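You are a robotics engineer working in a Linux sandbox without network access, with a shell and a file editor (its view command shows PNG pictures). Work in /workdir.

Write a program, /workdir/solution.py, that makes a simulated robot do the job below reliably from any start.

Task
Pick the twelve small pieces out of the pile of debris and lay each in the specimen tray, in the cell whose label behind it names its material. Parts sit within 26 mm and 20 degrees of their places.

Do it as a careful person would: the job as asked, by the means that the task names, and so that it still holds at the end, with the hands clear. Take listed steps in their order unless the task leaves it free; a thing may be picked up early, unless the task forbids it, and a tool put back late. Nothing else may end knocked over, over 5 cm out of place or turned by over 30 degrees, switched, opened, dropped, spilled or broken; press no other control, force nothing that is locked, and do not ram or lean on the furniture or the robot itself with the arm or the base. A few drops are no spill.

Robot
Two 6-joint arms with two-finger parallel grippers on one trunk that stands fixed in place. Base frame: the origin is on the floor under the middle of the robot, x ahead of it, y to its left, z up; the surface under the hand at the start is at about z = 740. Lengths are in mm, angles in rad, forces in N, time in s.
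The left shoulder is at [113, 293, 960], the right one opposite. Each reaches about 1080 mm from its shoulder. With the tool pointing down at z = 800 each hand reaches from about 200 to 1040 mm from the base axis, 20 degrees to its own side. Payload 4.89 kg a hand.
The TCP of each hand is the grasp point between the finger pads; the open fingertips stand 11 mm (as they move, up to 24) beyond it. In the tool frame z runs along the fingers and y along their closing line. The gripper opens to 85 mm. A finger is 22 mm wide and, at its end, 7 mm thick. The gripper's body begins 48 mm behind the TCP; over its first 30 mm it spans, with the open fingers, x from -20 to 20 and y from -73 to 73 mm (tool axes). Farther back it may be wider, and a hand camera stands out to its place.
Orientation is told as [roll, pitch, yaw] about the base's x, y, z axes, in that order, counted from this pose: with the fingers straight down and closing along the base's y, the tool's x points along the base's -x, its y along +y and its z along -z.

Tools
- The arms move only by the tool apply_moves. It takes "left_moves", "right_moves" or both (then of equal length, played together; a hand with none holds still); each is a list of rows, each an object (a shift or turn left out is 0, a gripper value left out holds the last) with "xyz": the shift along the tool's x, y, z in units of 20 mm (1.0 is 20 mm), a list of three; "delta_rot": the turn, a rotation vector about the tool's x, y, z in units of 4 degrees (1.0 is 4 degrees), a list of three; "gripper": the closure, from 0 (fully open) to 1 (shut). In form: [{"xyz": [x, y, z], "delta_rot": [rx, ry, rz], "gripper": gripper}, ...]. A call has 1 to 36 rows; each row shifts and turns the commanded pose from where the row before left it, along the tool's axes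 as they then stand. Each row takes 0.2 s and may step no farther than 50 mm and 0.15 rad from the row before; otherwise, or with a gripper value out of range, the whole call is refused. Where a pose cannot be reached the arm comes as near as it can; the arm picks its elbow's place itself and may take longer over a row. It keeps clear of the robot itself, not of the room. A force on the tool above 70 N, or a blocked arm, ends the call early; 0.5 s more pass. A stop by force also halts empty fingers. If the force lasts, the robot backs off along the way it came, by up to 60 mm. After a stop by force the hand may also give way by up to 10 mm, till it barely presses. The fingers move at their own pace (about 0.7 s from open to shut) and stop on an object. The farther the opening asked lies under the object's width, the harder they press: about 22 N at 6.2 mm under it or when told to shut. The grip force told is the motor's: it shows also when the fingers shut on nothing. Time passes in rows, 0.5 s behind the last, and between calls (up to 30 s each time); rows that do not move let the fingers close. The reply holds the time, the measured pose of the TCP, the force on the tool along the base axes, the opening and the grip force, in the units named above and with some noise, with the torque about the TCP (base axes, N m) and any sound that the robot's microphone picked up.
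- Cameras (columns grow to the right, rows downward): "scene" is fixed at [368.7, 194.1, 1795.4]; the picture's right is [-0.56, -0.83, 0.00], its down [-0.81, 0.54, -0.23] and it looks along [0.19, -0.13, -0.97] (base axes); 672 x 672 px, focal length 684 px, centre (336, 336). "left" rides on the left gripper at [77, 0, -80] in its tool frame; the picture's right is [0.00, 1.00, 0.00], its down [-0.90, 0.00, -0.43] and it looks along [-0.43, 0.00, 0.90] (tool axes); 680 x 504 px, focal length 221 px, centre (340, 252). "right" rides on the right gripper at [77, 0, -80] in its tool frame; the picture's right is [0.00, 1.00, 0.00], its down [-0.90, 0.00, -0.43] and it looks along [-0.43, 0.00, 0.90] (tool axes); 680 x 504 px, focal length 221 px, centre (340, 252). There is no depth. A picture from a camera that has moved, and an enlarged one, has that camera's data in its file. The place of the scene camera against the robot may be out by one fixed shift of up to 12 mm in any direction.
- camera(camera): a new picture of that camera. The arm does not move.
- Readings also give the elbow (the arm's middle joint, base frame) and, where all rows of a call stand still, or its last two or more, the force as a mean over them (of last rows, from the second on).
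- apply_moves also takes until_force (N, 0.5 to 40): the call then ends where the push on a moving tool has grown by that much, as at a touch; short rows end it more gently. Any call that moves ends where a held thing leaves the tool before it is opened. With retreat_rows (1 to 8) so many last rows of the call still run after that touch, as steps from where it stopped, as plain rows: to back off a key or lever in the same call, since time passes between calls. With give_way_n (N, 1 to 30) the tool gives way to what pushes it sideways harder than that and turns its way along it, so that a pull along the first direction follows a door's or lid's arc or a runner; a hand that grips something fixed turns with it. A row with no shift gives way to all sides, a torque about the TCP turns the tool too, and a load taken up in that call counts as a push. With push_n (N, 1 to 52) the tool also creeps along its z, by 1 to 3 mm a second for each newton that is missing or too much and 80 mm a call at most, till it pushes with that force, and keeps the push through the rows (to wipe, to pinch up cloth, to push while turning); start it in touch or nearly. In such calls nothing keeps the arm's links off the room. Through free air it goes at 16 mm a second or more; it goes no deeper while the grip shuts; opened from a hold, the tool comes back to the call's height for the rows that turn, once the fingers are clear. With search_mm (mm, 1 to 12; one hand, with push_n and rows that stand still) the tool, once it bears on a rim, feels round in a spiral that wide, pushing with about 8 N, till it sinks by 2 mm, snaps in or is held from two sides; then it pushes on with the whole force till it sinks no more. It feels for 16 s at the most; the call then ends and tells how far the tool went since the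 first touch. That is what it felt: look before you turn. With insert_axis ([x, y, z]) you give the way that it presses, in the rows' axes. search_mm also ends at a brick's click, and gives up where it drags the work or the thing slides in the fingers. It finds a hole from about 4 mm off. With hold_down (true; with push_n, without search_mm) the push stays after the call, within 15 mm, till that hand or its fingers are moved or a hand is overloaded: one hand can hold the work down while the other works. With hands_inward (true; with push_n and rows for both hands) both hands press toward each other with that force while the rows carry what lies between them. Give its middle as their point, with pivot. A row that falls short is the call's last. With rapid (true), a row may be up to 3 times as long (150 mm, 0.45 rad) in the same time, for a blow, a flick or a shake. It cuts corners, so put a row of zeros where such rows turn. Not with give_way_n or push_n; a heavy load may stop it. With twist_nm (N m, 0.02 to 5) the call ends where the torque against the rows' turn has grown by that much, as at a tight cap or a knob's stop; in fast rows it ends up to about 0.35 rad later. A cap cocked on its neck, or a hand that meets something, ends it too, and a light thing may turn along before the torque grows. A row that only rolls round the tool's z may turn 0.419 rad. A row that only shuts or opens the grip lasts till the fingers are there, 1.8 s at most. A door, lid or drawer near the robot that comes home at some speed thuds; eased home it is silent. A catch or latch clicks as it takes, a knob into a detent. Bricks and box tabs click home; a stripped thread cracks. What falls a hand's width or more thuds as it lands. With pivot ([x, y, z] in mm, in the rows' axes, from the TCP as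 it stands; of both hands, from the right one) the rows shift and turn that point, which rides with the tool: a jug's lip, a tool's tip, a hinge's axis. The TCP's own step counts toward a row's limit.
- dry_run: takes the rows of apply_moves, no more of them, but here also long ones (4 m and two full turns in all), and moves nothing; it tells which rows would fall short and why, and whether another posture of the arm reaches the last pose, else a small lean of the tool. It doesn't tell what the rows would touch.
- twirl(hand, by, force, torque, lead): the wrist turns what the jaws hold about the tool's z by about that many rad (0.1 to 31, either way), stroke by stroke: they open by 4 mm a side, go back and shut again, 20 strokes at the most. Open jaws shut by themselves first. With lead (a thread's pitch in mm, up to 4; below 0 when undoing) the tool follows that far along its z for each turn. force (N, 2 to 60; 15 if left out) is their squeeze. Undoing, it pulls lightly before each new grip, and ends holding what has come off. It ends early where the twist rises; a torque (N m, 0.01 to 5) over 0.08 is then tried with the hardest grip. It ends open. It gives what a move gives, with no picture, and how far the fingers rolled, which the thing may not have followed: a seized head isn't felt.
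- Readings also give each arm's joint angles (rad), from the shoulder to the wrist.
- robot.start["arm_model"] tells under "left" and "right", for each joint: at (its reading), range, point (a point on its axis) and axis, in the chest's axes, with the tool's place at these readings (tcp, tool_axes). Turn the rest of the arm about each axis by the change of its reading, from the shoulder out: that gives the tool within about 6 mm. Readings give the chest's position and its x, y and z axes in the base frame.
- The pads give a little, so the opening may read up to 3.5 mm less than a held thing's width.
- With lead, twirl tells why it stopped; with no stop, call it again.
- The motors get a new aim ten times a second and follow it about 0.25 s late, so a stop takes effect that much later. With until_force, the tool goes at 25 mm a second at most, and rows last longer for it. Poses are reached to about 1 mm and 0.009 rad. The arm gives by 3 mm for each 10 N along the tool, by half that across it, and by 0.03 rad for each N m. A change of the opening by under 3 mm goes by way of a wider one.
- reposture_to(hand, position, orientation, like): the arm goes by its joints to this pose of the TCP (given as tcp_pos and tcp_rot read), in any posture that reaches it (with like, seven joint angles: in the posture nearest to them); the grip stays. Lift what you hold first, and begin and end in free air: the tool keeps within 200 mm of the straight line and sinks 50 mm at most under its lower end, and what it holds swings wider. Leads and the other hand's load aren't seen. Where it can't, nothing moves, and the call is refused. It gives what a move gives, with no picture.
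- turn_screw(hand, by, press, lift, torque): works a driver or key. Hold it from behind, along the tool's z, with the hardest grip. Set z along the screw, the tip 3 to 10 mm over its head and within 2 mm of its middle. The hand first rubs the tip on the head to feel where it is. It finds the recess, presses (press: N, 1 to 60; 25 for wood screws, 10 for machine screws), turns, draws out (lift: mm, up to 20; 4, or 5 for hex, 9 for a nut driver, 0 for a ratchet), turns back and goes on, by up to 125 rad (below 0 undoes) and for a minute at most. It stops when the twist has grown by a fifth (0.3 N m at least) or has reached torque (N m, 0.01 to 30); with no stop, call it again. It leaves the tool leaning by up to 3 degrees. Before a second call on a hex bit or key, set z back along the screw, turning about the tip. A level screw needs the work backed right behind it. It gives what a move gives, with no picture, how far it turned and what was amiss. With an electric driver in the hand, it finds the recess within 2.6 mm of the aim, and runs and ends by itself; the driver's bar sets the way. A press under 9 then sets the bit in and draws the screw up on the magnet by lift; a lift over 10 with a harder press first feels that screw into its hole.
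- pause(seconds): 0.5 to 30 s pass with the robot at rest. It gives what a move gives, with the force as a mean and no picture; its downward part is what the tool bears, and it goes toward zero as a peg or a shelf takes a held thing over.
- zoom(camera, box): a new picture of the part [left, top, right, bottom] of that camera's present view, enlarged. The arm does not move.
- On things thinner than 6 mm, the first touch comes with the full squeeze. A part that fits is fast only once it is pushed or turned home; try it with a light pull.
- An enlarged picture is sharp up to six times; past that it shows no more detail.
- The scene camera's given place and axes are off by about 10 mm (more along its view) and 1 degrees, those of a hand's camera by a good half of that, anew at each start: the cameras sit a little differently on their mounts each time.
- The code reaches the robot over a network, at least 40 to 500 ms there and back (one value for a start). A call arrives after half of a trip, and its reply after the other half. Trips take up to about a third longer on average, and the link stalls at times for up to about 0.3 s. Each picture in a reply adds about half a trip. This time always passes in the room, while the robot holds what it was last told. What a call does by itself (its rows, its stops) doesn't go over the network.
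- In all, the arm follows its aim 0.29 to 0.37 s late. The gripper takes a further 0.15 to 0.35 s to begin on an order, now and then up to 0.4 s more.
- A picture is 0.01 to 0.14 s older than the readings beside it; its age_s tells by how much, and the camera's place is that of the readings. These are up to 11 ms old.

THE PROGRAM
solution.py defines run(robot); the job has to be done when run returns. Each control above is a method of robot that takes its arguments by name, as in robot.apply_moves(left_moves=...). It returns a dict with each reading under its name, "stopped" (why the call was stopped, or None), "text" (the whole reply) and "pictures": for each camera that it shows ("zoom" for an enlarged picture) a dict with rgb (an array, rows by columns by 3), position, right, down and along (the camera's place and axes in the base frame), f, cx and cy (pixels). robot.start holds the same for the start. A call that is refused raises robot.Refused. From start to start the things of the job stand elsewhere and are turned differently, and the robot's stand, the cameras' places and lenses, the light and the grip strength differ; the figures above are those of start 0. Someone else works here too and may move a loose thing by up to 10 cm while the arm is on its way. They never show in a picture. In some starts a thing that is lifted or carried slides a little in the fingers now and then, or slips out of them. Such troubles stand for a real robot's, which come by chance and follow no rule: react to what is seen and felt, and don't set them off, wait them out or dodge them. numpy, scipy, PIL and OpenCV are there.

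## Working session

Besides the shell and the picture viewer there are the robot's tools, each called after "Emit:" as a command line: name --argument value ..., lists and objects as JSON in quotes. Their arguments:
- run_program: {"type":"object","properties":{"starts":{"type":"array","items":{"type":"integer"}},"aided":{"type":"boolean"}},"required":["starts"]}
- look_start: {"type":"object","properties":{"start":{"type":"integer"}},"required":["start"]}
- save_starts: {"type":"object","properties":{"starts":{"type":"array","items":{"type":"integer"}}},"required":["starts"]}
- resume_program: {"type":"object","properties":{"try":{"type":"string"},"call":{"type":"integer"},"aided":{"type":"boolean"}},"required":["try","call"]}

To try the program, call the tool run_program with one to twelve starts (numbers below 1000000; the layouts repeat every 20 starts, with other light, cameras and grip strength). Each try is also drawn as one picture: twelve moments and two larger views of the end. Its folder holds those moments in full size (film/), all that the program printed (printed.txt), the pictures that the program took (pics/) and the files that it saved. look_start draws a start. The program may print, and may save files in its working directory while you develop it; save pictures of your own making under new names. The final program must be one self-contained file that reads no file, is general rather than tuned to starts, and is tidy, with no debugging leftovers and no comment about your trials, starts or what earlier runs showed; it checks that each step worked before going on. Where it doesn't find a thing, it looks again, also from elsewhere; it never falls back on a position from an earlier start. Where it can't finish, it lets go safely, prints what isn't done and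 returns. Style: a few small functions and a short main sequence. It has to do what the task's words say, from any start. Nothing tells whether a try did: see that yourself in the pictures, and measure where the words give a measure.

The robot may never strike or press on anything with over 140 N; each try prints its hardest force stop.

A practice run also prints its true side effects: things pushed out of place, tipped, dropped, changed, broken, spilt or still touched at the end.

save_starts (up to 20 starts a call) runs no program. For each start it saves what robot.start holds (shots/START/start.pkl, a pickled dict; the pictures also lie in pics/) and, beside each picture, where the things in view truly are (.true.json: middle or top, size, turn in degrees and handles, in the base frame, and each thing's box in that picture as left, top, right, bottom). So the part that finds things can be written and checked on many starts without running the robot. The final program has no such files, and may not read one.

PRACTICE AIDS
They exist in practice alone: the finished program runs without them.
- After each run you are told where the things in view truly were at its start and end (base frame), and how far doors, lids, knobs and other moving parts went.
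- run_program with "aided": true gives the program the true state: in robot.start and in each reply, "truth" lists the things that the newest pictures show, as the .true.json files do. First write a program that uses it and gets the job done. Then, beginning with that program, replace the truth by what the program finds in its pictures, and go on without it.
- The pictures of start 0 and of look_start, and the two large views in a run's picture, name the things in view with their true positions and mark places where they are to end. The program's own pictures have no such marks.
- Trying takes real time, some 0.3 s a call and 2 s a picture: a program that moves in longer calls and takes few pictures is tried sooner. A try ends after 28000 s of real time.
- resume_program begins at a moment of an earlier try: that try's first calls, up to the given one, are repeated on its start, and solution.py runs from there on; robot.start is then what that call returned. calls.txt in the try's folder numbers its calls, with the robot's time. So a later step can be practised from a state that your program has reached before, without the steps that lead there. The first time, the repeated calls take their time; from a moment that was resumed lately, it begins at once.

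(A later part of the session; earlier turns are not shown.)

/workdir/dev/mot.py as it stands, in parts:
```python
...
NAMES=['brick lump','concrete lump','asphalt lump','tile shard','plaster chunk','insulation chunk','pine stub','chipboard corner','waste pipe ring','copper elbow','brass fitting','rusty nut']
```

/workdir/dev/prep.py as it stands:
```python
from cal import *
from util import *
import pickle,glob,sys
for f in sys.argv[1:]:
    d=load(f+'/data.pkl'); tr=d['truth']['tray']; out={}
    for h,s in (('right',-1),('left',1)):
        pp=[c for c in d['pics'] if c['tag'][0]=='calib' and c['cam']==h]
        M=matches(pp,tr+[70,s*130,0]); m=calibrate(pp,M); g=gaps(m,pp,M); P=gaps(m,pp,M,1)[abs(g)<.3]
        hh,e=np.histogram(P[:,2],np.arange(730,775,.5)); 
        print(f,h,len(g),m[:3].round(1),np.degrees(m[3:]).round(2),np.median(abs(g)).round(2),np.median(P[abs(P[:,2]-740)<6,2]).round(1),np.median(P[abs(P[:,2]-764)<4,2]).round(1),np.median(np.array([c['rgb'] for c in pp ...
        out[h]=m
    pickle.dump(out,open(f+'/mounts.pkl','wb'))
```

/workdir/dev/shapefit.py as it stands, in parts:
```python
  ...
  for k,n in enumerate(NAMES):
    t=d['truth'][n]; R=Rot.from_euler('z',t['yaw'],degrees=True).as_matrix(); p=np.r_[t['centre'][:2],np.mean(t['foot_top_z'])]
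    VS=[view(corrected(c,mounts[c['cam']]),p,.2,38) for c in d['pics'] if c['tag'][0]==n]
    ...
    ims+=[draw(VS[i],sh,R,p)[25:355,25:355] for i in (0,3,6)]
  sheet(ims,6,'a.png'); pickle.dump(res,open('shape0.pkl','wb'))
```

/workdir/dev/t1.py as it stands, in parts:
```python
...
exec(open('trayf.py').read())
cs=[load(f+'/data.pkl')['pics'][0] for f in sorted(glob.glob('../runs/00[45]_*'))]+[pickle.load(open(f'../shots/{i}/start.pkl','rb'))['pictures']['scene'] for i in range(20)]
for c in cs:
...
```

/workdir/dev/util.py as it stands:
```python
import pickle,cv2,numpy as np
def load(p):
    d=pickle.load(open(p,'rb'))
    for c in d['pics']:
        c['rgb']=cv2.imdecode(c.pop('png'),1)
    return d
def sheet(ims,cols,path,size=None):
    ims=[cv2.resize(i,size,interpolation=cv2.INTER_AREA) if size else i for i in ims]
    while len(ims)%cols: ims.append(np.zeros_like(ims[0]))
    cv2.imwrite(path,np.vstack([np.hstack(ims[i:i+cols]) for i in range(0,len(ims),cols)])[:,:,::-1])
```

Emit:
run_program --starts '[22,29,30,21,23,27,35,38]' --aided true

```text
start 22: the program ran to its end; ended at 153 s after 107 calls; force stops 0; side effects: none; picture: runs/006_start22/film.png
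truly, at the start (base frame, mm): brick lump middle [464.0, -372.0, 764.0], turned 89.0 degrees; concrete lump middle [516.0, 331.0, 762.0], turned 22.0 degrees; asphalt lump middle [306.0, -401.0, 753.0], turned -65.0 degrees; tile shard middle [515.0, 90.0, 749.0], turned -69.0 degrees; plaster chunk middle [499.0, -72.0, 752.0], turned -113.0 degrees; insulation chunk middle [308.0, 402.0, 756.0], turned -102.0 degrees; pine stub middle [404.0, 348.0, 754.0], turned -172.0 degrees; chipboard corner middle [297.0, -302.0, 749.0], turned 22.0 degrees; waste pipe ring middle [470.0, 1.0, 752.0], turned -90.0 degrees; copper elbow middle [516.0, -248.0, 751.0], turned 69.0 degrees; brass fitting middle [352.0, -480.0, 754.0], turned -123.0 degrees; rusty nut middle [292.0, 291.0, 749.0], turned 13.0 degrees; old slat middle [603.0, -428.0, 776.0], turned -113.0 degrees; old slat middle [692.0, -404.0, 761.0], turned -22.0 degrees; old slat middle [707.0, -448.0, 758.0], turned -21.0 degrees; plywood slab middle [690.0, -379.0, 746.0], turned -65.0 degrees
truly, at the end (base frame, mm): brick lump middle [464.0, -372.0, 764.0], turned 89.0 degrees; concrete lump middle [516.0, 331.0, 762.0], turned 22.0 degrees; asphalt lump middle [306.0, -401.0, 753.0], turned -65.0 degrees; tile shard middle [515.0, 90.0, 749.0], turned -69.0 degrees; plaster chunk middle [499.0, -72.0, 752.0], turned -113.0 degrees; insulation chunk middle [308.0, 402.0, 756.0], turned -102.0 degrees; pine stub middle [404.0, 348.0, 754.0], turned -172.0 degrees; chipboard corner middle [297.0, -302.0, 749.0], turned 22.0 degrees; waste pipe ring middle [470.0, 1.0, 752.0], turned -90.0 degrees; copper elbow middle [516.0, -248.0, 751.0], turned 69.0 degrees; brass fitting middle [352.0, -480.0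, 754.0], turned -123.0 degrees; rusty nut middle [292.0, 291.0, 749.0], turned 13.0 degrees; plastic moulding middle [489.0, 477.0, 779.0], turned -115.0 degrees; faced slab middle [429.0, -568.0, 746.0], turned -151.0 degrees; old slat middle [496.0, 479.0, 770.0], turned -109.0 degrees; plywood slab middle [459.0, 481.0, 758.0], turned -1.0 degrees

start 29: the program ran to its end; ended at 136 s after 107 calls; force stops 0; side effects: none; picture: runs/006_start29/film.png
truly, at the start (base frame, mm): brick lump middle [514.0, -302.0, 755.0], turned 177.0 degrees; concrete lump middle [407.0, 144.0, 763.0], turned -84.0 degrees; asphalt lump middle [317.0, -486.0, 753.0], turned -76.0 degrees; tile shard middle [265.0, 161.0, 749.0], turned -30.0 degrees; plaster chunk middle [526.0, -149.0, 752.0], turned 44.0 degrees; insulation chunk middle [279.0, 259.0, 756.0], turned -66.0 degrees; pine stub middle [478.0, 291.0, 760.0], turned -28.0 degrees; chipboard corner middle [285.0, -401.0, 749.0], turned 9.0 degrees; waste pipe ring middle [503.0, -67.0, 752.0], turned 138.0 degrees; copper elbow middle [503.0, -230.0, 751.0], turned -43.0 degrees; brass fitting middle [395.0, -349.0, 759.0], turned -37.0 degrees; rusty nut middle [297.0, 410.0, 749.0], turned 156.0 degrees; old slat middle [705.0, 197.0, 788.0], turned -144.0 degrees; long pine slat middle [674.0, 195.0, 773.0], turned -42.0 degrees; long pine slat middle [673.0, 82.0, 770.0], turned -152.0 degrees; old slat middle [714.0, 217.0, 773.0], turned -51.0 degrees
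truly, at the end (base frame, mm): brick lump middle [514.0, -302.0, 755.0], turned 177.0 degrees; concrete lump middle [407.0, 144.0, 763.0], turned -84.0 degrees; asphalt lump middle [317.0, -486.0, 753.0], turned -76.0 degrees; tile shard middle [265.0, 161.0, 749.0], turned -30.0 degrees; plaster chunk middle [526.0, -149.0, 752.0], turned 44.0 degrees; insulation chunk middle [279.0, 259.0, 756.0], turned -66.0 degrees; pine stub middle [478.0, 291.0, 760.0], turned -28.0 degrees; chipboard corner middle [285.0, -401.0, 749.0], turned 9.0 degrees; waste pipe ring middle [503.0, -67.0, 752.0], turned 138.0 degrees; copper elbow middle [503.0, -230.0, 751.0], turned -43.0 degrees; brass fitting middle [395.0, -349.0, 759.0], turned -37.0 degrees; rusty nut middle [297.0, 410.0, 749.0], turned 156.0 degrees; plastic moulding middle [489.0, 427.0, 779.0], turned -115.0 degrees; faced slab middle [429.0, -618.0, 746.0], turned -151.0 degrees; old slat middle [496.0, 429.0, 770.0], turned -109.0 degrees; plywood slab middle [459.0, 431.0, 758.0], turned -1.0 degrees

start 30: the program ran to its end; ended at 138 s after 107 calls; force stops 0; side effects: none; picture: runs/006_start30/film.png
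truly, at the start (base frame, mm): brick lump middle [744.0, -428.0, 755.0], turned -140.0 degrees; concrete lump middle [769.0, 327.0, 762.0], turned 144.0 degrees; asphalt lump middle [668.0, -413.0, 753.0], turned -48.0 degrees; tile shard middle [910.0, 124.0, 749.0], turned 27.0 degrees; plaster chunk middle [881.0, 26.0, 752.0], turned 43.0 degrees; insulation chunk middle [652.0, 298.0, 756.0], turned -49.0 degrees; pine stub middle [753.0, 417.0, 752.0], turned 56.0 degrees; chipboard corner middle [684.0, -257.0, 749.0], turned -163.0 degrees; waste pipe ring middle [946.0, 45.0, 752.0], turned -94.0 degrees; copper elbow middle [903.0, -159.0, 751.0], turned 176.0 degrees; brass fitting middle [918.0, -68.0, 754.0], turned 10.0 degrees; rusty nut middle [679.0, 461.0, 749.0], turned 128.0 degrees; plywood slab middle [860.0, -308.0, 745.0], turned -170.0 degrees; specimen tray middle [750.0, 0.0, 752.0], turned -90.0 degrees
truly, at the end (base frame, mm): brick lump middle [744.0, -428.0, 755.0], turned -140.0 degrees; concrete lump middle [769.0, 327.0, 762.0], turned 144.0 degrees; asphalt lump middle [668.0, -413.0, 753.0], turned -48.0 degrees; tile shard middle [910.0, 124.0, 749.0], turned 27.0 degrees; plaster chunk middle [881.0, 26.0, 752.0], turned 43.0 degrees; insulation chunk middle [652.0, 298.0, 756.0], turned -49.0 degrees; pine stub middle [753.0, 417.0, 752.0], turned 56.0 degrees; chipboard corner middle [684.0, -257.0, 749.0], turned -163.0 degrees; waste pipe ring middle [946.0, 45.0, 752.0], turned -94.0 degrees; copper elbow middle [903.0, -159.0, 751.0], turned 176.0 degrees; brass fitting middle [918.0, -68.0, 754.0], turned 10.0 degrees; rusty nut middle [679.0, 461.0, 749.0], turned 128.0 degrees

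start 21: the program ran to its end; ended at 152 s after 107 calls; force stops 0; side effects: none; picture: runs/006_start21/film.png
truly, at the start (base frame, mm): brick lump middle [532.0, -254.0, 755.0], turned -109.0 degrees; concrete lump middle [324.0, 445.0, 755.0], turned 127.0 degrees; asphalt lump middle [331.0, -449.0, 753.0], turned -68.0 degrees; tile shard middle [570.0, -9.0, 749.0], turned 154.0 degrees; plaster chunk middle [591.0, -163.0, 752.0], turned -70.0 degrees; insulation chunk middle [347.0, 370.0, 756.0], turned 6.0 degrees; pine stub middle [426.0, 317.0, 760.0], turned 139.0 degrees; chipboard corner middle [343.0, -325.0, 749.0], turned 132.0 degrees; waste pipe ring middle [551.0, -90.0, 752.0], turned -55.0 degrees; copper elbow middle [527.0, -172.0, 751.0], turned -88.0 degrees; brass fitting middle [393.0, -474.0, 754.0], turned -126.0 degrees; rusty nut middle [327.0, 250.0, 749.0], turned -47.0 degrees; hardboard slab middle [690.0, 111.0, 761.0], turned -119.0 degrees; long pine slat middle [723.0, 132.0, 770.0], turned -152.0 degrees; long pine slat middle [724.0, 245.0, 773.0], turned -42.0 degrees; old slat middle [755.0, 248.0, 788.0], turned -144.0 degrees
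truly, at the end (base frame, mm): brick lump middle [532.0, -254.0, 755.0], turned -109.0 degrees; concrete lump middle [324.0, 445.0, 755.0], turned 127.0 degrees; asphalt lump middle [331.0, -449.0, 753.0], turned -68.0 degrees; tile shard middle [570.0, -9.0, 749.0], turned 154.0 degrees; plaster chunk middle [591.0, -163.0, 752.0], turned -70.0 degrees; insulation chunk middle [347.0, 370.0, 756.0], turned 6.0 degrees; pine stub middle [426.0, 317.0, 760.0], turned 139.0 degrees; chipboard corner middle [343.0, -325.0, 749.0], turned 132.0 degrees; waste pipe ring middle [551.0, -90.0, 752.0], turned -55.0 degrees; copper elbow middle [527.0, -172.0, 751.0], turned -88.0 degrees; brass fitting middle [393.0, -474.0, 754.0], turned -126.0 degrees; rusty nut middle [327.0, 250.0, 749.0], turned -47.0 degrees; plastic moulding middle [539.0, 477.0, 779.0], turned -115.0 degrees; faced slab middle [480.0, -568.0, 746.0], turned -151.0 degrees; plywood slab middle [509.0, 482.0, 758.0], turned -1.0 degrees; old slat middle [546.0, 479.0, 770.0], turned -109.0 degrees

start 23: the program ran to its end; ended at 166 s after 107 calls; force stops 0; side effects: none; picture: runs/006_start23/film.png
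truly, at the start (base frame, mm): brick lump middle [393.0, -326.0, 755.0], turned -94.0 degrees; concrete lump middle [458.0, 463.0, 768.0], turned 64.0 degrees; asphalt lump middle [352.0, -189.0, 753.0], turned 160.0 degrees; tile shard middle [577.0, 288.0, 749.0], turned 50.0 degrees; plaster chunk middle [551.0, 69.0, 752.0], turned -180.0 degrees; insulation chunk middle [349.0, 524.0, 756.0], turned -24.0 degrees; pine stub middle [484.0, 389.0, 764.0], turned -64.0 degrees; chipboard corner middle [559.0, -85.0, 749.0], turned -104.0 degrees; waste pipe ring middle [540.0, 145.0, 752.0], turned 137.0 degrees; copper elbow middle [527.0, -18.0, 751.0], turned -88.0 degrees; brass fitting middle [588.0, -4.0, 754.0], turned 115.0 degrees; rusty nut middle [373.0, 444.0, 749.0], turned 135.0 degrees; long pine slat middle [724.0, 395.0, 773.0], turned -42.0 degrees; plasterboard slab middle [536.0, 429.0, 746.0], turned 0.0 degrees; old slat middle [755.0, 397.0, 788.0], turned -144.0 degrees; long pine slat middle [723.0, 282.0, 770.0], turned -152.0 degrees
truly, at the end (base frame, mm): brick lump middle [393.0, -326.0, 755.0], turned -94.0 degrees; concrete lump middle [458.0, 463.0, 768.0], turned 64.0 degrees; asphalt lump middle [352.0, -189.0, 753.0], turned 160.0 degrees; tile shard middle [577.0, 288.0, 749.0], turned 50.0 degrees; plaster chunk middle [551.0, 69.0, 752.0], turned -180.0 degrees; insulation chunk middle [349.0, 524.0, 756.0], turned -24.0 degrees; pine stub middle [484.0, 389.0, 764.0], turned -64.0 degrees; chipboard corner middle [559.0, -85.0, 749.0], turned -104.0 degrees; waste pipe ring middle [540.0, 145.0, 752.0], turned 137.0 degrees; copper elbow middle [527.0, -18.0, 751.0], turned -88.0 degrees; brass fitting middle [588.0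, -4.0, 754.0], turned 115.0 degrees; rusty nut middle [373.0, 444.0, 749.0], turned 135.0 degrees; plastic moulding middle [539.0, 627.0, 779.0], turned -115.0 degrees; plywood slab middle [509.0, 631.0, 758.0], turned -1.0 degrees; old slat middle [546.0, 629.0, 770.0], turned -109.0 degrees; plasterboard slab middle [505.0, 618.0, 746.0], turned -13.0 degrees

start 27: the program ran to its end; ended at 148 s after 107 calls; force stops 0; side effects: none; picture: runs/006_start27/film.png
truly, at the start (base frame, mm): brick lump middle [415.0, -233.0, 755.0], turned 61.0 degrees; concrete lump middle [544.0, 421.0, 768.0], turned 23.0 degrees; asphalt lump middle [366.0, -333.0, 753.0], turned 55.0 degrees; tile shard middle [578.0, 265.0, 749.0], turned -74.0 degrees; plaster chunk middle [603.0, 197.0, 752.0], turned -28.0 degrees; insulation chunk middle [409.0, 562.0, 756.0], turned 41.0 degrees; pine stub middle [639.0, 455.0, 760.0], turned 1.0 degrees; chipboard corner middle [382.0, -150.0, 749.0], turned 108.0 degrees; waste pipe ring middle [586.0, 108.0, 752.0], turned 94.0 degrees; copper elbow middle [617.0, 24.0, 751.0], turned -98.0 degrees; brass fitting middle [497.0, -250.0, 763.0], turned -22.0 degrees; rusty nut middle [365.0, 461.0, 749.0], turned -30.0 degrees; plywood slab middle [560.0, -208.0, 744.0], turned -170.0 degrees; old slat middle [805.0, 397.0, 788.0], turned -144.0 degrees; long pine slat middle [774.0, 395.0, 773.0], turned -42.0 degrees; old slat middle [703.0, -278.0, 776.0], turned -113.0 degrees
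truly, at the end (base frame, mm): brick lump middle [415.0, -233.0, 755.0], turned 61.0 degrees; concrete lump middle [544.0, 421.0, 768.0], turned 23.0 degrees; asphalt lump middle [366.0, -333.0, 753.0], turned 55.0 degrees; tile shard middle [578.0, 265.0, 749.0], turned -74.0 degrees; plaster chunk middle [603.0, 197.0, 752.0], turned -28.0 degrees; insulation chunk middle [409.0, 562.0, 756.0], turned 41.0 degrees; pine stub middle [639.0, 455.0, 760.0], turned 1.0 degrees; chipboard corner middle [382.0, -150.0, 749.0], turned 108.0 degrees; waste pipe ring middle [586.0, 108.0, 752.0], turned 94.0 degrees; copper elbow middle [617.0, 24.0, 751.0], turned -98.0 degrees; brass fitting middle [497.0, -250.0, 763.0], turned -22.0 degrees; rusty nut middle [365.0, 461.0, 749.0], turned -30.0 degrees; plastic moulding middle [589.0, 627.0, 779.0], turned -115.0 degrees; plywood slab middle [559.0, 631.0, 758.0], turned -1.0 degrees; plasterboard slab middle [555.0, 618.0, 746.0], turned -13.0 degrees; old slat middle [596.0, 629.0, 770.0], turned -109.0 degrees

start 35: the program ran to its end; ended at 152 s after 107 calls; force stops 0; side effects: none; picture: runs/006_start35/film.png
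truly, at the start (base frame, mm): brick lump middle [653.0, -363.0, 759.0], turned 145.0 degrees; concrete lump middle [678.0, 346.0, 768.0], turned 90.0 degrees; asphalt lump middle [582.0, -444.0, 753.0], turned 141.0 degrees; tile shard middle [805.0, 160.0, 749.0], turned -4.0 degrees; plaster chunk middle [771.0, -10.0, 752.0], turned 86.0 degrees; insulation chunk middle [575.0, 414.0, 756.0], turned 125.0 degrees; pine stub middle [739.0, 381.0, 764.0], turned -3.0 degrees; chipboard corner middle [565.0, -254.0, 749.0], turned 107.0 degrees; waste pipe ring middle [811.0, 77.0, 752.0], turned 94.0 degrees; copper elbow middle [840.0, -101.0, 751.0], turned -179.0 degrees; brass fitting middle [721.0, -326.0, 763.0], turned 80.0 degrees; rusty nut middle [572.0, 254.0, 749.0], turned -55.0 degrees; plywood slab middle [746.0, -302.0, 744.0], turned 171.0 degrees; specimen tray middle [650.0, 0.0, 752.0], turned -90.0 degrees; plasterboard slab middle [754.0, 335.0, 746.0], turned -9.0 degrees; old slat middle [903.0, -378.0, 776.0], turned -113.0 degrees
truly, at the end (base frame, mm): brick lump middle [653.0, -363.0, 759.0], turned 145.0 degrees; concrete lump middle [678.0, 346.0, 768.0], turned 90.0 degrees; asphalt lump middle [582.0, -444.0, 753.0], turned 141.0 degrees; tile shard middle [805.0, 160.0, 749.0], turned -4.0 degrees; plaster chunk middle [771.0, -10.0, 752.0], turned 86.0 degrees; insulation chunk middle [575.0, 414.0, 756.0], turned 125.0 degrees; pine stub middle [739.0, 381.0, 764.0], turned -3.0 degrees; chipboard corner middle [565.0, -254.0, 749.0], turned 107.0 degrees; waste pipe ring middle [811.0, 77.0, 752.0], turned 94.0 degrees; copper elbow middle [840.0, -101.0, 751.0], turned -179.0 degrees; brass fitting middle [721.0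, -326.0, 763.0], turned 80.0 degrees; rusty nut middle [572.0, 254.0, 749.0], turned -55.0 degrees

start 38: the program ran to its end; ended at 190 s after 107 calls; force stops 0; side effects: none; picture: runs/006_start38/film.png
truly, at the start (base frame, mm): brick lump middle [610.0, -389.0, 755.0], turned 81.0 degrees; concrete lump middle [846.0, 320.0, 768.0], turned 48.0 degrees; asphalt lump middle [622.0, -552.0, 753.0], turned 173.0 degrees; tile shard middle [845.0, 125.0, 749.0], turned -65.0 degrees; plaster chunk middle [834.0, -44.0, 752.0], turned 115.0 degrees; insulation chunk middle [639.0, 220.0, 756.0], turned -144.0 degrees; pine stub middle [740.0, 353.0, 759.0], turned 145.0 degrees; chipboard corner middle [893.0, -85.0, 749.0], turned -92.0 degrees; waste pipe ring middle [895.0, -8.0, 752.0], turned 94.0 degrees; copper elbow middle [882.0, -156.0, 751.0], turned -82.0 degrees; brass fitting middle [768.0, -319.0, 763.0], turned 177.0 degrees; rusty nut middle [639.0, 454.0, 749.0], turned 76.0 degrees; plasterboard slab middle [810.0, 283.0, 746.0], turned 8.0 degrees; plastic moulding middle [839.0, 477.0, 779.0], turned -115.0 degrees; plywood slab middle [809.0, 481.0, 758.0], turned -1.0 degrees; plasterboard slab middle [805.0, 468.0, 746.0], turned -13.0 degrees
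truly, at the end (base frame, mm): brick lump middle [610.0, -389.0, 755.0], turned 81.0 degrees; concrete lump middle [846.0, 320.0, 768.0], turned 48.0 degrees; asphalt lump middle [622.0, -552.0, 753.0], turned 173.0 degrees; tile shard middle [845.0, 125.0, 749.0], turned -65.0 degrees; plaster chunk middle [834.0, -44.0, 752.0], turned 115.0 degrees; insulation chunk middle [639.0, 220.0, 756.0], turned -144.0 degrees; pine stub middle [740.0, 353.0, 759.0], turned 145.0 degrees; chipboard corner middle [893.0, -85.0, 749.0], turned -92.0 degrees; waste pipe ring middle [895.0, -8.0, 752.0], turned 94.0 degrees; copper elbow middle [882.0, -156.0, 751.0], turned -82.0 degrees; brass fitting middle [768.0, -319.0, 763.0], turned 177.0 degrees; rusty nut middle [639.0, 454.0, 749.0], turned 76.0 degrees
```

```bash
cd /workdir/dev; python3 prep.py ../runs/006_* 2>&1 | grep -v -i warn
```

```text
../runs/006_start21 right 2100 [-3.1  0.4 -5.2] [-0.1   0.58 -0.37] 0.08 741.3 764.6 [85. 78. 66.]
../runs/006_start21 left 2346 [ 0.4 -2.3  1.5] [-0.32  0.59 -0.84] 0.08 740.8 764.2 [89. 84. 73.]
../runs/006_start22 right 2526 [-3.2  1.3  3.9] [-0.26 -0.26  0.05] 0.08 741.1 764.4 [109.  98.  79.]
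../runs/006_start22 left 3037 [ 2.8  1.1 -7.4] [ 0.28  0.54 -0.44] 0.09 740.7 764.5 [113. 100.  79.]
../runs/006_start23 right 2045 [-0.3  4.3 -1.4] [ 0.56 -0.52 -0.33] 0.07 740.4 763.6 [87. 80. 64.]
../runs/006_start23 left 2383 [-4.8 -0.2 -5. ] [ 0.4  -0.21 -0.42] 0.07 741.4 764.8 [105. 100.  83.]
../runs/006_start27 right 2669 [-1.1 -3.6 -9.8] [-0.16 -0.37  0.34] 0.1 741.2 764.3 [87. 76. 58.]
../runs/006_start27 left 2848 [  5.7   0.2 -12.7] [ 0.33 -0.19 -0.03] 0.08 741.1 764.5 [86. 79. 63.]
../runs/006_start29 right 1662 [-2.  -5.9 12.1] [ 0.77 -0.21 -0.11] 0.07 740.8 764.0 [87. 73. 54.]
../runs/006_start29 left 2235 [-4.  -0.1 -4.2] [-0.34  0.49 -0.39] 0.1 740.8 764.1 [102.  80.  58.]
../runs/006_start30 right 2806 [ 1.6  8.8 -5. ] [-0.5   0.31 -0.23] 0.07 740.1 763.6 [84. 77. 65.]
../runs/006_start30 left 2345 [-0.5  2.3  0.3] [-0.08  0.3   0.39] 0.11 740.9 764.2 [92. 81. 65.]
../runs/006_start35 right 3080 [-7.1 -4.  -3.9] [-0.12  0.04  0.04] 0.06 740.9 764.5 [116.  98.  72.]
../runs/006_start35 left 2988 [ -4.5  -4.3 -21. ] [ 0.15 -0.64  0.02] 0.11 740.6 764.5 [129. 107.  79.]
../runs/006_start38 right 2033 [ 0.8 -2.1  7.1] [ 0.62 -0.56 -0.51] 0.1 740.5 764.1 [90. 80. 63.]
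../runs/006_start38 left 2620 [ 0.3 -6.6 -5.9] [-0.6  -0.06  0.76] 0.1 741.5 764.4 [87. 81. 65.]
```

```bash
cd /workdir/dev; cat > p1_base.py <<'E'
"""Sorts the twelve small pieces of debris into the labelled cells of the specimen tray.

The hand cameras are calibrated on the spot, the tray is located and its labels are read. Each
piece is found by matching its shape and colour to the pictures, picked up, laid in its cell the
way round that the sheet behind the tray shows, and looked at again. Units: mm, rad, N.
"""
from itertools import combinations, product

import cv2
import numpy as np
from PIL import Image, ImageDraw, ImageFont
from scipy.optimize import least_squares, linear_sum_assignment
from scipy.spatial import cKDTree
from scipy.spatial.transform import Rotation

# ---------------------------------------------------------------- geometry

X, Y, Z = np.eye(3)
DEG = np.pi / 180
DOWN = np.diag([-1.0, 1.0, -1.0])  # the axes of a tool that points straight down


def unit(v):
    return v / np.maximum(np.linalg.norm(v, axis=-1, keepdims=True), 1e-9)


def pose(position=(0, 0, 0), axes=np.eye(3)):
    return np.vstack([np.column_stack([axes, position]), [0, 0, 0, 1]])


def turn(vector):
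    """The pose that turns by a rotation vector."""
    return pose(axes=Rotation.from_rotvec(vector).as_matrix())


def carry(frame, points):
    return np.asarray(points, float) @ frame[:3, :3].T + frame[:3, 3]


def moved(frame, change):
    """The frame turned about its own origin and shifted, both along the base axes."""
    return pose(frame[:3, 3] + change[:3, 3], change[:3, :3] @ frame[:3, :3])


def angle_between(a, b):
    return np.arccos(np.clip((np.sum(a[:3, :3] * b[:3, :3]) - 1) / 2, -1, 1))


def distance(a, b):
    return np.linalg.norm(a[:3, 3] - b[:3, 3])


def grid(xs, ys, zs):
    return np.stack(np.meshgrid(xs, ys, zs, indexing="ij"), -1).reshape(-1, 3).astype(float)


def span(half, step):
    return np.arange(-(half // step), half // step + 1) * step


# ---------------------------------------------------------------- shapes

ANGLES = np.arange(24) * 15 * DEG
CIRCLE = np.c_[np.cos(ANGLES), np.sin(ANGLES)]
HEXAGON = CIRCLE / np.cos((ANGLES + 30 * DEG) % (60 * DEG) - 30 * DEG)[:, None]


def level(outline, z):
    outline = np.reshape(outline, (-1, 2))
    return np.c_[outline, np.broadcast_to(z, len(outline))]


def capped(*rings):
    return [rings[0] * 0 + rings[0].mean(0), *rings, rings[-1] * 0 + rings[-1].mean(0)]


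def prism(outline, bottom, top):
    return capped(level(outline, bottom), level(outline, top))


def bored(*profile):
    return [level(outline * radius, z) for outline, radius, z in profile + profile[:1]]


def elbow(radius=11, bend=14, leg=15, offset=9):
    axis = [(-leg, -bend, 0), *((bend * np.sin(a), -bend * np.cos(a), a) for a in ANGLES[:7]),
            (bend, leg, np.pi / 2)]
    across, up = radius * CIRCLE[::2].T
    return capped(*(np.c_[x - across * np.sin(a), y + across * np.cos(a), up]
                    + (bend - offset) * (Y - X) for x, y, a in axis))


def triangles(rings):
    """The outward-facing skin over a stack of rings."""
    for lower, upper in zip(rings, rings[1:]):
        for a, b, c, d in zip(lower, np.roll(lower, -1, 0), np.roll(upper, -1, 0), upper):
            convex = np.cross(b - a, c - a) @ (d - a) <= 0
            yield from ((a, b, c), (a, c, d)) if convex else ((a, b, d), (b, c, d))


class Shape:
    """A solid of known form and colour, with sample points along its edges."""

    def __init__(self, bodies, colour, spacing=1.5):
        faces = np.array([t for rings in bodies for t in triangles(rings)]).round(3) + 0.0
        normals = np.cross(faces[:, 1] - faces[:, 0], faces[:, 2] - faces[:, 0])
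        area = np.linalg.norm(normals, axis=1)
        self.faces, self.normals = faces[area > 0.01], unit(normals[area > 0.01])
        self.corners = np.unique(self.faces.reshape(-1, 3), axis=0)
        self.colour = np.array(colour, np.float32)
        sides = {(tuple(face[k - 1]), tuple(face[k])): normal
                 for face, normal in zip(self.faces, self.normals) for k in range(3)}
        samples = []
        for (a, b), normal in sides.items():
            if a < b and normal @ sides.get((b, a), normal) < 0.9995:
                along = np.subtract(b, a)
                count = max(1, round(np.linalg.norm(along) / spacing))
                samples += [(a + along * (k + 0.5) / count, unit(along), normal, sides[b, a])
                            for k in range(count)]
        self.points, self.along, self.left, self.right = np.transpose(samples, (1, 0, 2))

    def edges(self, frame, eye):
        """Points of the outline and sharp creases seen from the eye, and their outward normals."""
        eye = (eye - frame[:3, 3]) @ frame[:3, :3]
        ray = eye - self.points
        left, right = (self.left * ray).sum(1) > 0, (self.right * ray).sum(1) > 0
        seen = np.flatnonzero((left != right) | (left & ((self.left * self.right).sum(1) < 0.8)))
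        front = self.faces - eye
        front = front[(front[:, 0] * self.normals).sum(1) < -0.01]
        share = np.linalg.inv(front.transpose(0, 2, 1)) @ -ray[seen].T
        hidden = (share.min(1) > 1e-6) & (share.sum(1) > 1 + 0.5 / np.linalg.norm(eye))
        seen = seen[~hidden.any(0)]
        out = unit(np.cross(self.along[seen], ray[seen]))
        out *= np.sign((out * (self.left + self.right)[seen]).sum(1) + 1e-9)[:, None]
        return carry(frame, self.points[seen]), out @ frame[:3, :3].T

    def mask(self, frame, camera):
        mask = np.zeros(camera.rgb.shape[:2], np.uint8)
        for face in camera.project(carry(frame, self.faces)):
            cv2.fillConvexPoly(mask, np.int32(face.round()), 1)
        return mask > 0


E
cat > p2_cam.py <<'E'
# ---------------------------------------------------------------- pictures


class Picture:
    """An image with the pinhole camera that took it."""

    def __init__(self, rgb, frame, f, centre, grey=None):
        self.rgb, self.frame, self.f, self.centre, self.grey = rgb, frame, f, centre, grey
        self.eye = frame[:3, 3]

    @classmethod
    def from_reply(cls, data):
        axes = Rotation.from_matrix(np.array([data["right"], data["down"], data["along"]]).T)
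        return cls(data["rgb"], pose(data["position"], axes.as_matrix()), data["f"],
                   np.array([data["cx"], data["cy"]]) - 0.5)

    def remounted(self, mount, grey=None):
        return Picture(self.rgb, self.frame @ mount, self.f, self.centre, grey)

    def project(self, points):
        local = (points - self.eye) @ self.frame[:3, :3]
        return local[..., :2] / local[..., 2:] * self.f + self.centre

    def rays(self, pixels):
        flat = (pixels - self.centre) / self.f
        return unit(np.c_[flat, np.ones(len(flat))] @ self.frame[:3, :3].T)

    def redrawn(self, middle, half, mm, axes=DOWN):
        """The plane through a point, seen square on at mm a pixel; black where it is not shown."""
        size = int(2 * half / mm)
        local = (middle - self.eye) @ axes
        flat = Picture(None, pose(self.eye, axes), local[2] / mm, size / 2 - local[:2] / mm, self.grey)
        rim = np.float32([[0, 0], [size, 0], [size, size], [0, size]])
        warp = cv2.getPerspectiveTransform(np.float32(self.project(self.eye + flat.rays(rim))), rim)
        flat.rgb = cv2.warpPerspective(np.maximum(self.rgb, 1), warp, (size, size))
        return flat

    def colours(self, rgb):
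        """Redness, blueness and brightness relative to the grey of the table."""
        log = np.log(rgb + np.float32(8)) - np.log(np.float32(self.grey) + 8)
        return log @ np.float32([[1, 0, 1 / 3], [-1, -1, 1 / 3], [0, 1, 1 / 3]])


E
python3 - <<'E'
import pickle,numpy as np
r=pickle.load(open('shape0.pkl','rb'))
F=lambda a:'['+', '.join(('%.1f'%v).rstrip('0').rstrip('.').replace('-0','0') if abs(v)<.05 else ('%.1f'%v).rstrip('0').rstrip('.') for v in a)+']'
out="BODIES={\n"
for lab,n,h in [('BRICK','brick lump',30),('CONCRETE','concrete lump',30),('ASPHALT','asphalt lump',26),('PLASTER','plaster chunk',23),('FOAM','insulation chunk',32)]:
    x=r[n]; out+=f"'{lab}':[capped(level({F(x[:16])},{-h/2}),level({F(x[16:32])},{F(x[48:56])}),level({F(x[32:48])},{F(x[56:])}))],\n"
out+=f"'TILE':[prism({F(r['tile shard'][:-2])},0,8.5)],\n'PINE':[prism({F(r['pine stub'][:-2])},-12,12)],\n'CHIPBOARD':[prism({F(r['chipboard corner'][:-2])},-9.5,9.2)],\n"
out+="""'PLASTIC':[bored((CIRCLE,20,-12),(CIRCLE,20,12),(CIRCLE,16.8,12),(CIRCLE,16.8,-12))],
'COPPER':[elbow()],
'BRASS':[bored((HEXAGON,15,-14),(HEXAGON,15,-3),(CIRCLE,13,-3),(CIRCLE,13,14),(CIRCLE,9,14),(CIRCLE,9,-14))],
'STEEL':[bored((HEXAGON,15,-9),(HEXAGON,15,9),(CIRCLE,9,9),(CIRCLE,9,-9))]}
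"""
open('bodies0.py','w').write(out)
E
cat > ds.py <<'E'
# dataset helpers (exec after the vision parts)
import pickle,glob,time,sys
from util import load,sheet
from mot import NAMES
LAB=['BRICK','CONCRETE','ASPHALT','TILE','PLASTER','FOAM','PINE','CHIPBOARD','PLASTIC','COPPER','BRASS','STEEL']
N2L=dict(zip(NAMES,LAB)); L2N=dict(zip(LAB,NAMES))
RUNS=sorted(glob.glob('../runs/006_*'))+['../runs/005_start19','../runs/005_start4','../runs/005_start6']
def grey_of(pics,tray):
    pts=grid(span(130,6),span(250,6),[0]); pts=pts[(abs(pts[:,0])>100)|(abs(pts[:,1])>220)]+tray
    out=[]
    for p in pics:
        u=np.int32(p.project(pts).round()); u=u[(u>=0).all(1)&(u<p.rgb.shape[1::-1]).all(1)]; out.append(p.rgb[u[:,1],u[:,0]])
    return np.median(np.vstack(out),0)
def dataset(f):
    d=load(f+'/data.pkl'); M=pickle.load(open(f+'/mounts.pkl','rb')); M={h:pose(m[:3])@turn(m[3:]) for h,m in M.items()}; M['scene']=np.eye(4)
    for c in d['pics']: c['P']=Picture.from_reply(c).remounted(M[c['cam']])
    for h in M:
        g=grey_of([c['P'] for c in d['pics'] if c['cam']==h and c['tag'][0] in('full','calib')],d['truth']['tray'])
        for c in d['pics']:
            if c['cam']==h: c['P'].grey=g
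    return d
def true_pose(t):
    T=pose(np.r_[t['centre'][:2],np.mean(t['foot_top_z']) if not t['tilt'] else t['centre'][2]])@turn(Z*t['yaw']*DEG)
    return T@pose([-3.7,2.5,0]) if 'elbow' in t['name'] else T
E
cat > col.py <<'E'
for f in ('p1_base.py','p2_cam.py','bodies0.py','ds.py'): exec(open(f).read())
SH={l:Shape(b,[0]) for l,b in BODIES.items()}
C={l:[] for l in LAB+['bg']}
for f in RUNS:
    d=dataset(f)
    for n in NAMES:
        t=d['truth'][n]; T=true_pose(t); l=N2L[n]
        if t['tilt']: continue
        for c in d['pics']:
            if c['tag'][0]!=n: continue
            v=c['P'].redrawn(T[:3,3],45,.3); m=SH[l].mask(T,v); ok=v.rgb.all(2)
            col=v.colours(cv2.GaussianBlur(v.rgb,(0,0),1.5))
            C[l].append(col[(cv2.erode(np.uint8(m),np.ones((7,7)))>0)&ok][::10]); C['bg'].append(col[~m&ok][::60])
pickle.dump(C,open('col.pkl','wb'))
ims=[]
for l in C:
    c=np.vstack(C[l]); print(l,np.percentile(c,[5,50,95],axis=0).T.round(2).tolist(),np.array([np.median(x,0) for x in C[l]]).std(0).round(3))
    row=[]
    for (a,ra),(b,rb) in (((0,(-.8,1.2)),(1,(-1.2,.8))),((0,(-.8,1.2)),(2,(-2,1.2))),((1,(-1.2,.8)),(2,(-2,1.2)))):
        H=np.histogram2d(c[:,b],c[:,a],200,[rb,ra])[0]; im=cv2.applyColorMap(np.uint8(255*np.sqrt(H/H.max())),cv2.COLORMAP_TURBO)[::-1,:,::-1].copy(); row.append(im)
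    im=np.hstack(row); cv2.putText(im,l,(5,15),0,.5,(255,255,255)); ims.append(im)
sheet(ims,3,'a.png')
E
python3 col.py
```

```text
BRICK [[0.52, 0.6, 0.66], [-0.28, -0.2, -0.14], [-0.84, -0.21, 0.06]] [0.026 0.019 0.145]
CONCRETE [[-0.03, -0.01, 0.01], [-0.0, 0.03, 0.06], [-0.32, 0.25, 0.55]] [0.009 0.012 0.138]
ASPHALT [[-0.12, -0.05, -0.0], [0.06, 0.11, 0.15], [-1.33, -0.75, -0.36]] [0.025 0.014 0.131]
TILE [[-0.58, -0.35, -0.12], [0.23, 0.39, 0.47], [-0.42, 0.1, 0.8]] [0.115 0.061 0.301]
PLASTER [[-0.09, -0.01, 0.03], [-0.0, 0.05, 0.08], [-0.09, 0.56, 0.88]] [0.029 0.015 0.202]
FOAM [[0.22, 0.26, 0.29], [0.1, 0.13, 0.15], [-0.14, 0.49, 0.71]] [0.014 0.009 0.124]
PINE [[0.1, 0.12, 0.15], [-0.23, -0.18, -0.15], [-0.53, 0.37, 0.63]] [0.012 0.012 0.161]
CHIPBOARD [[0.04, 0.11, 0.15], [-0.23, -0.17, -0.12], [-0.91, -0.08, 0.27]] [0.025 0.014 0.23 ]
PLASTIC [[0.4, 0.53, 0.75], [-0.5, -0.33, -0.21], [-1.17, -0.64, 0.38]] [0.037 0.032 0.159]
COPPER [[0.31, 0.46, 0.53], [-0.42, -0.29, -0.19], [-0.8, -0.3, 0.64]] [0.026 0.021 0.125]
BRASS [[0.09, 0.19, 0.36], [-1.29, -0.81, -0.58], [-1.24, -0.61, 0.55]] [0.04  0.042 0.259]
STEEL [[0.06, 0.08, 0.12], [-0.07, 0.02, 0.05], [-1.19, -0.07, 0.26]] [0.009 0.01  0.175]
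bg [[-0.08, -0.01, 0.09], [-0.15, 0.02, 0.06], [-0.65, -0.03, 0.32]] [0.035 0.045 0.193]
```

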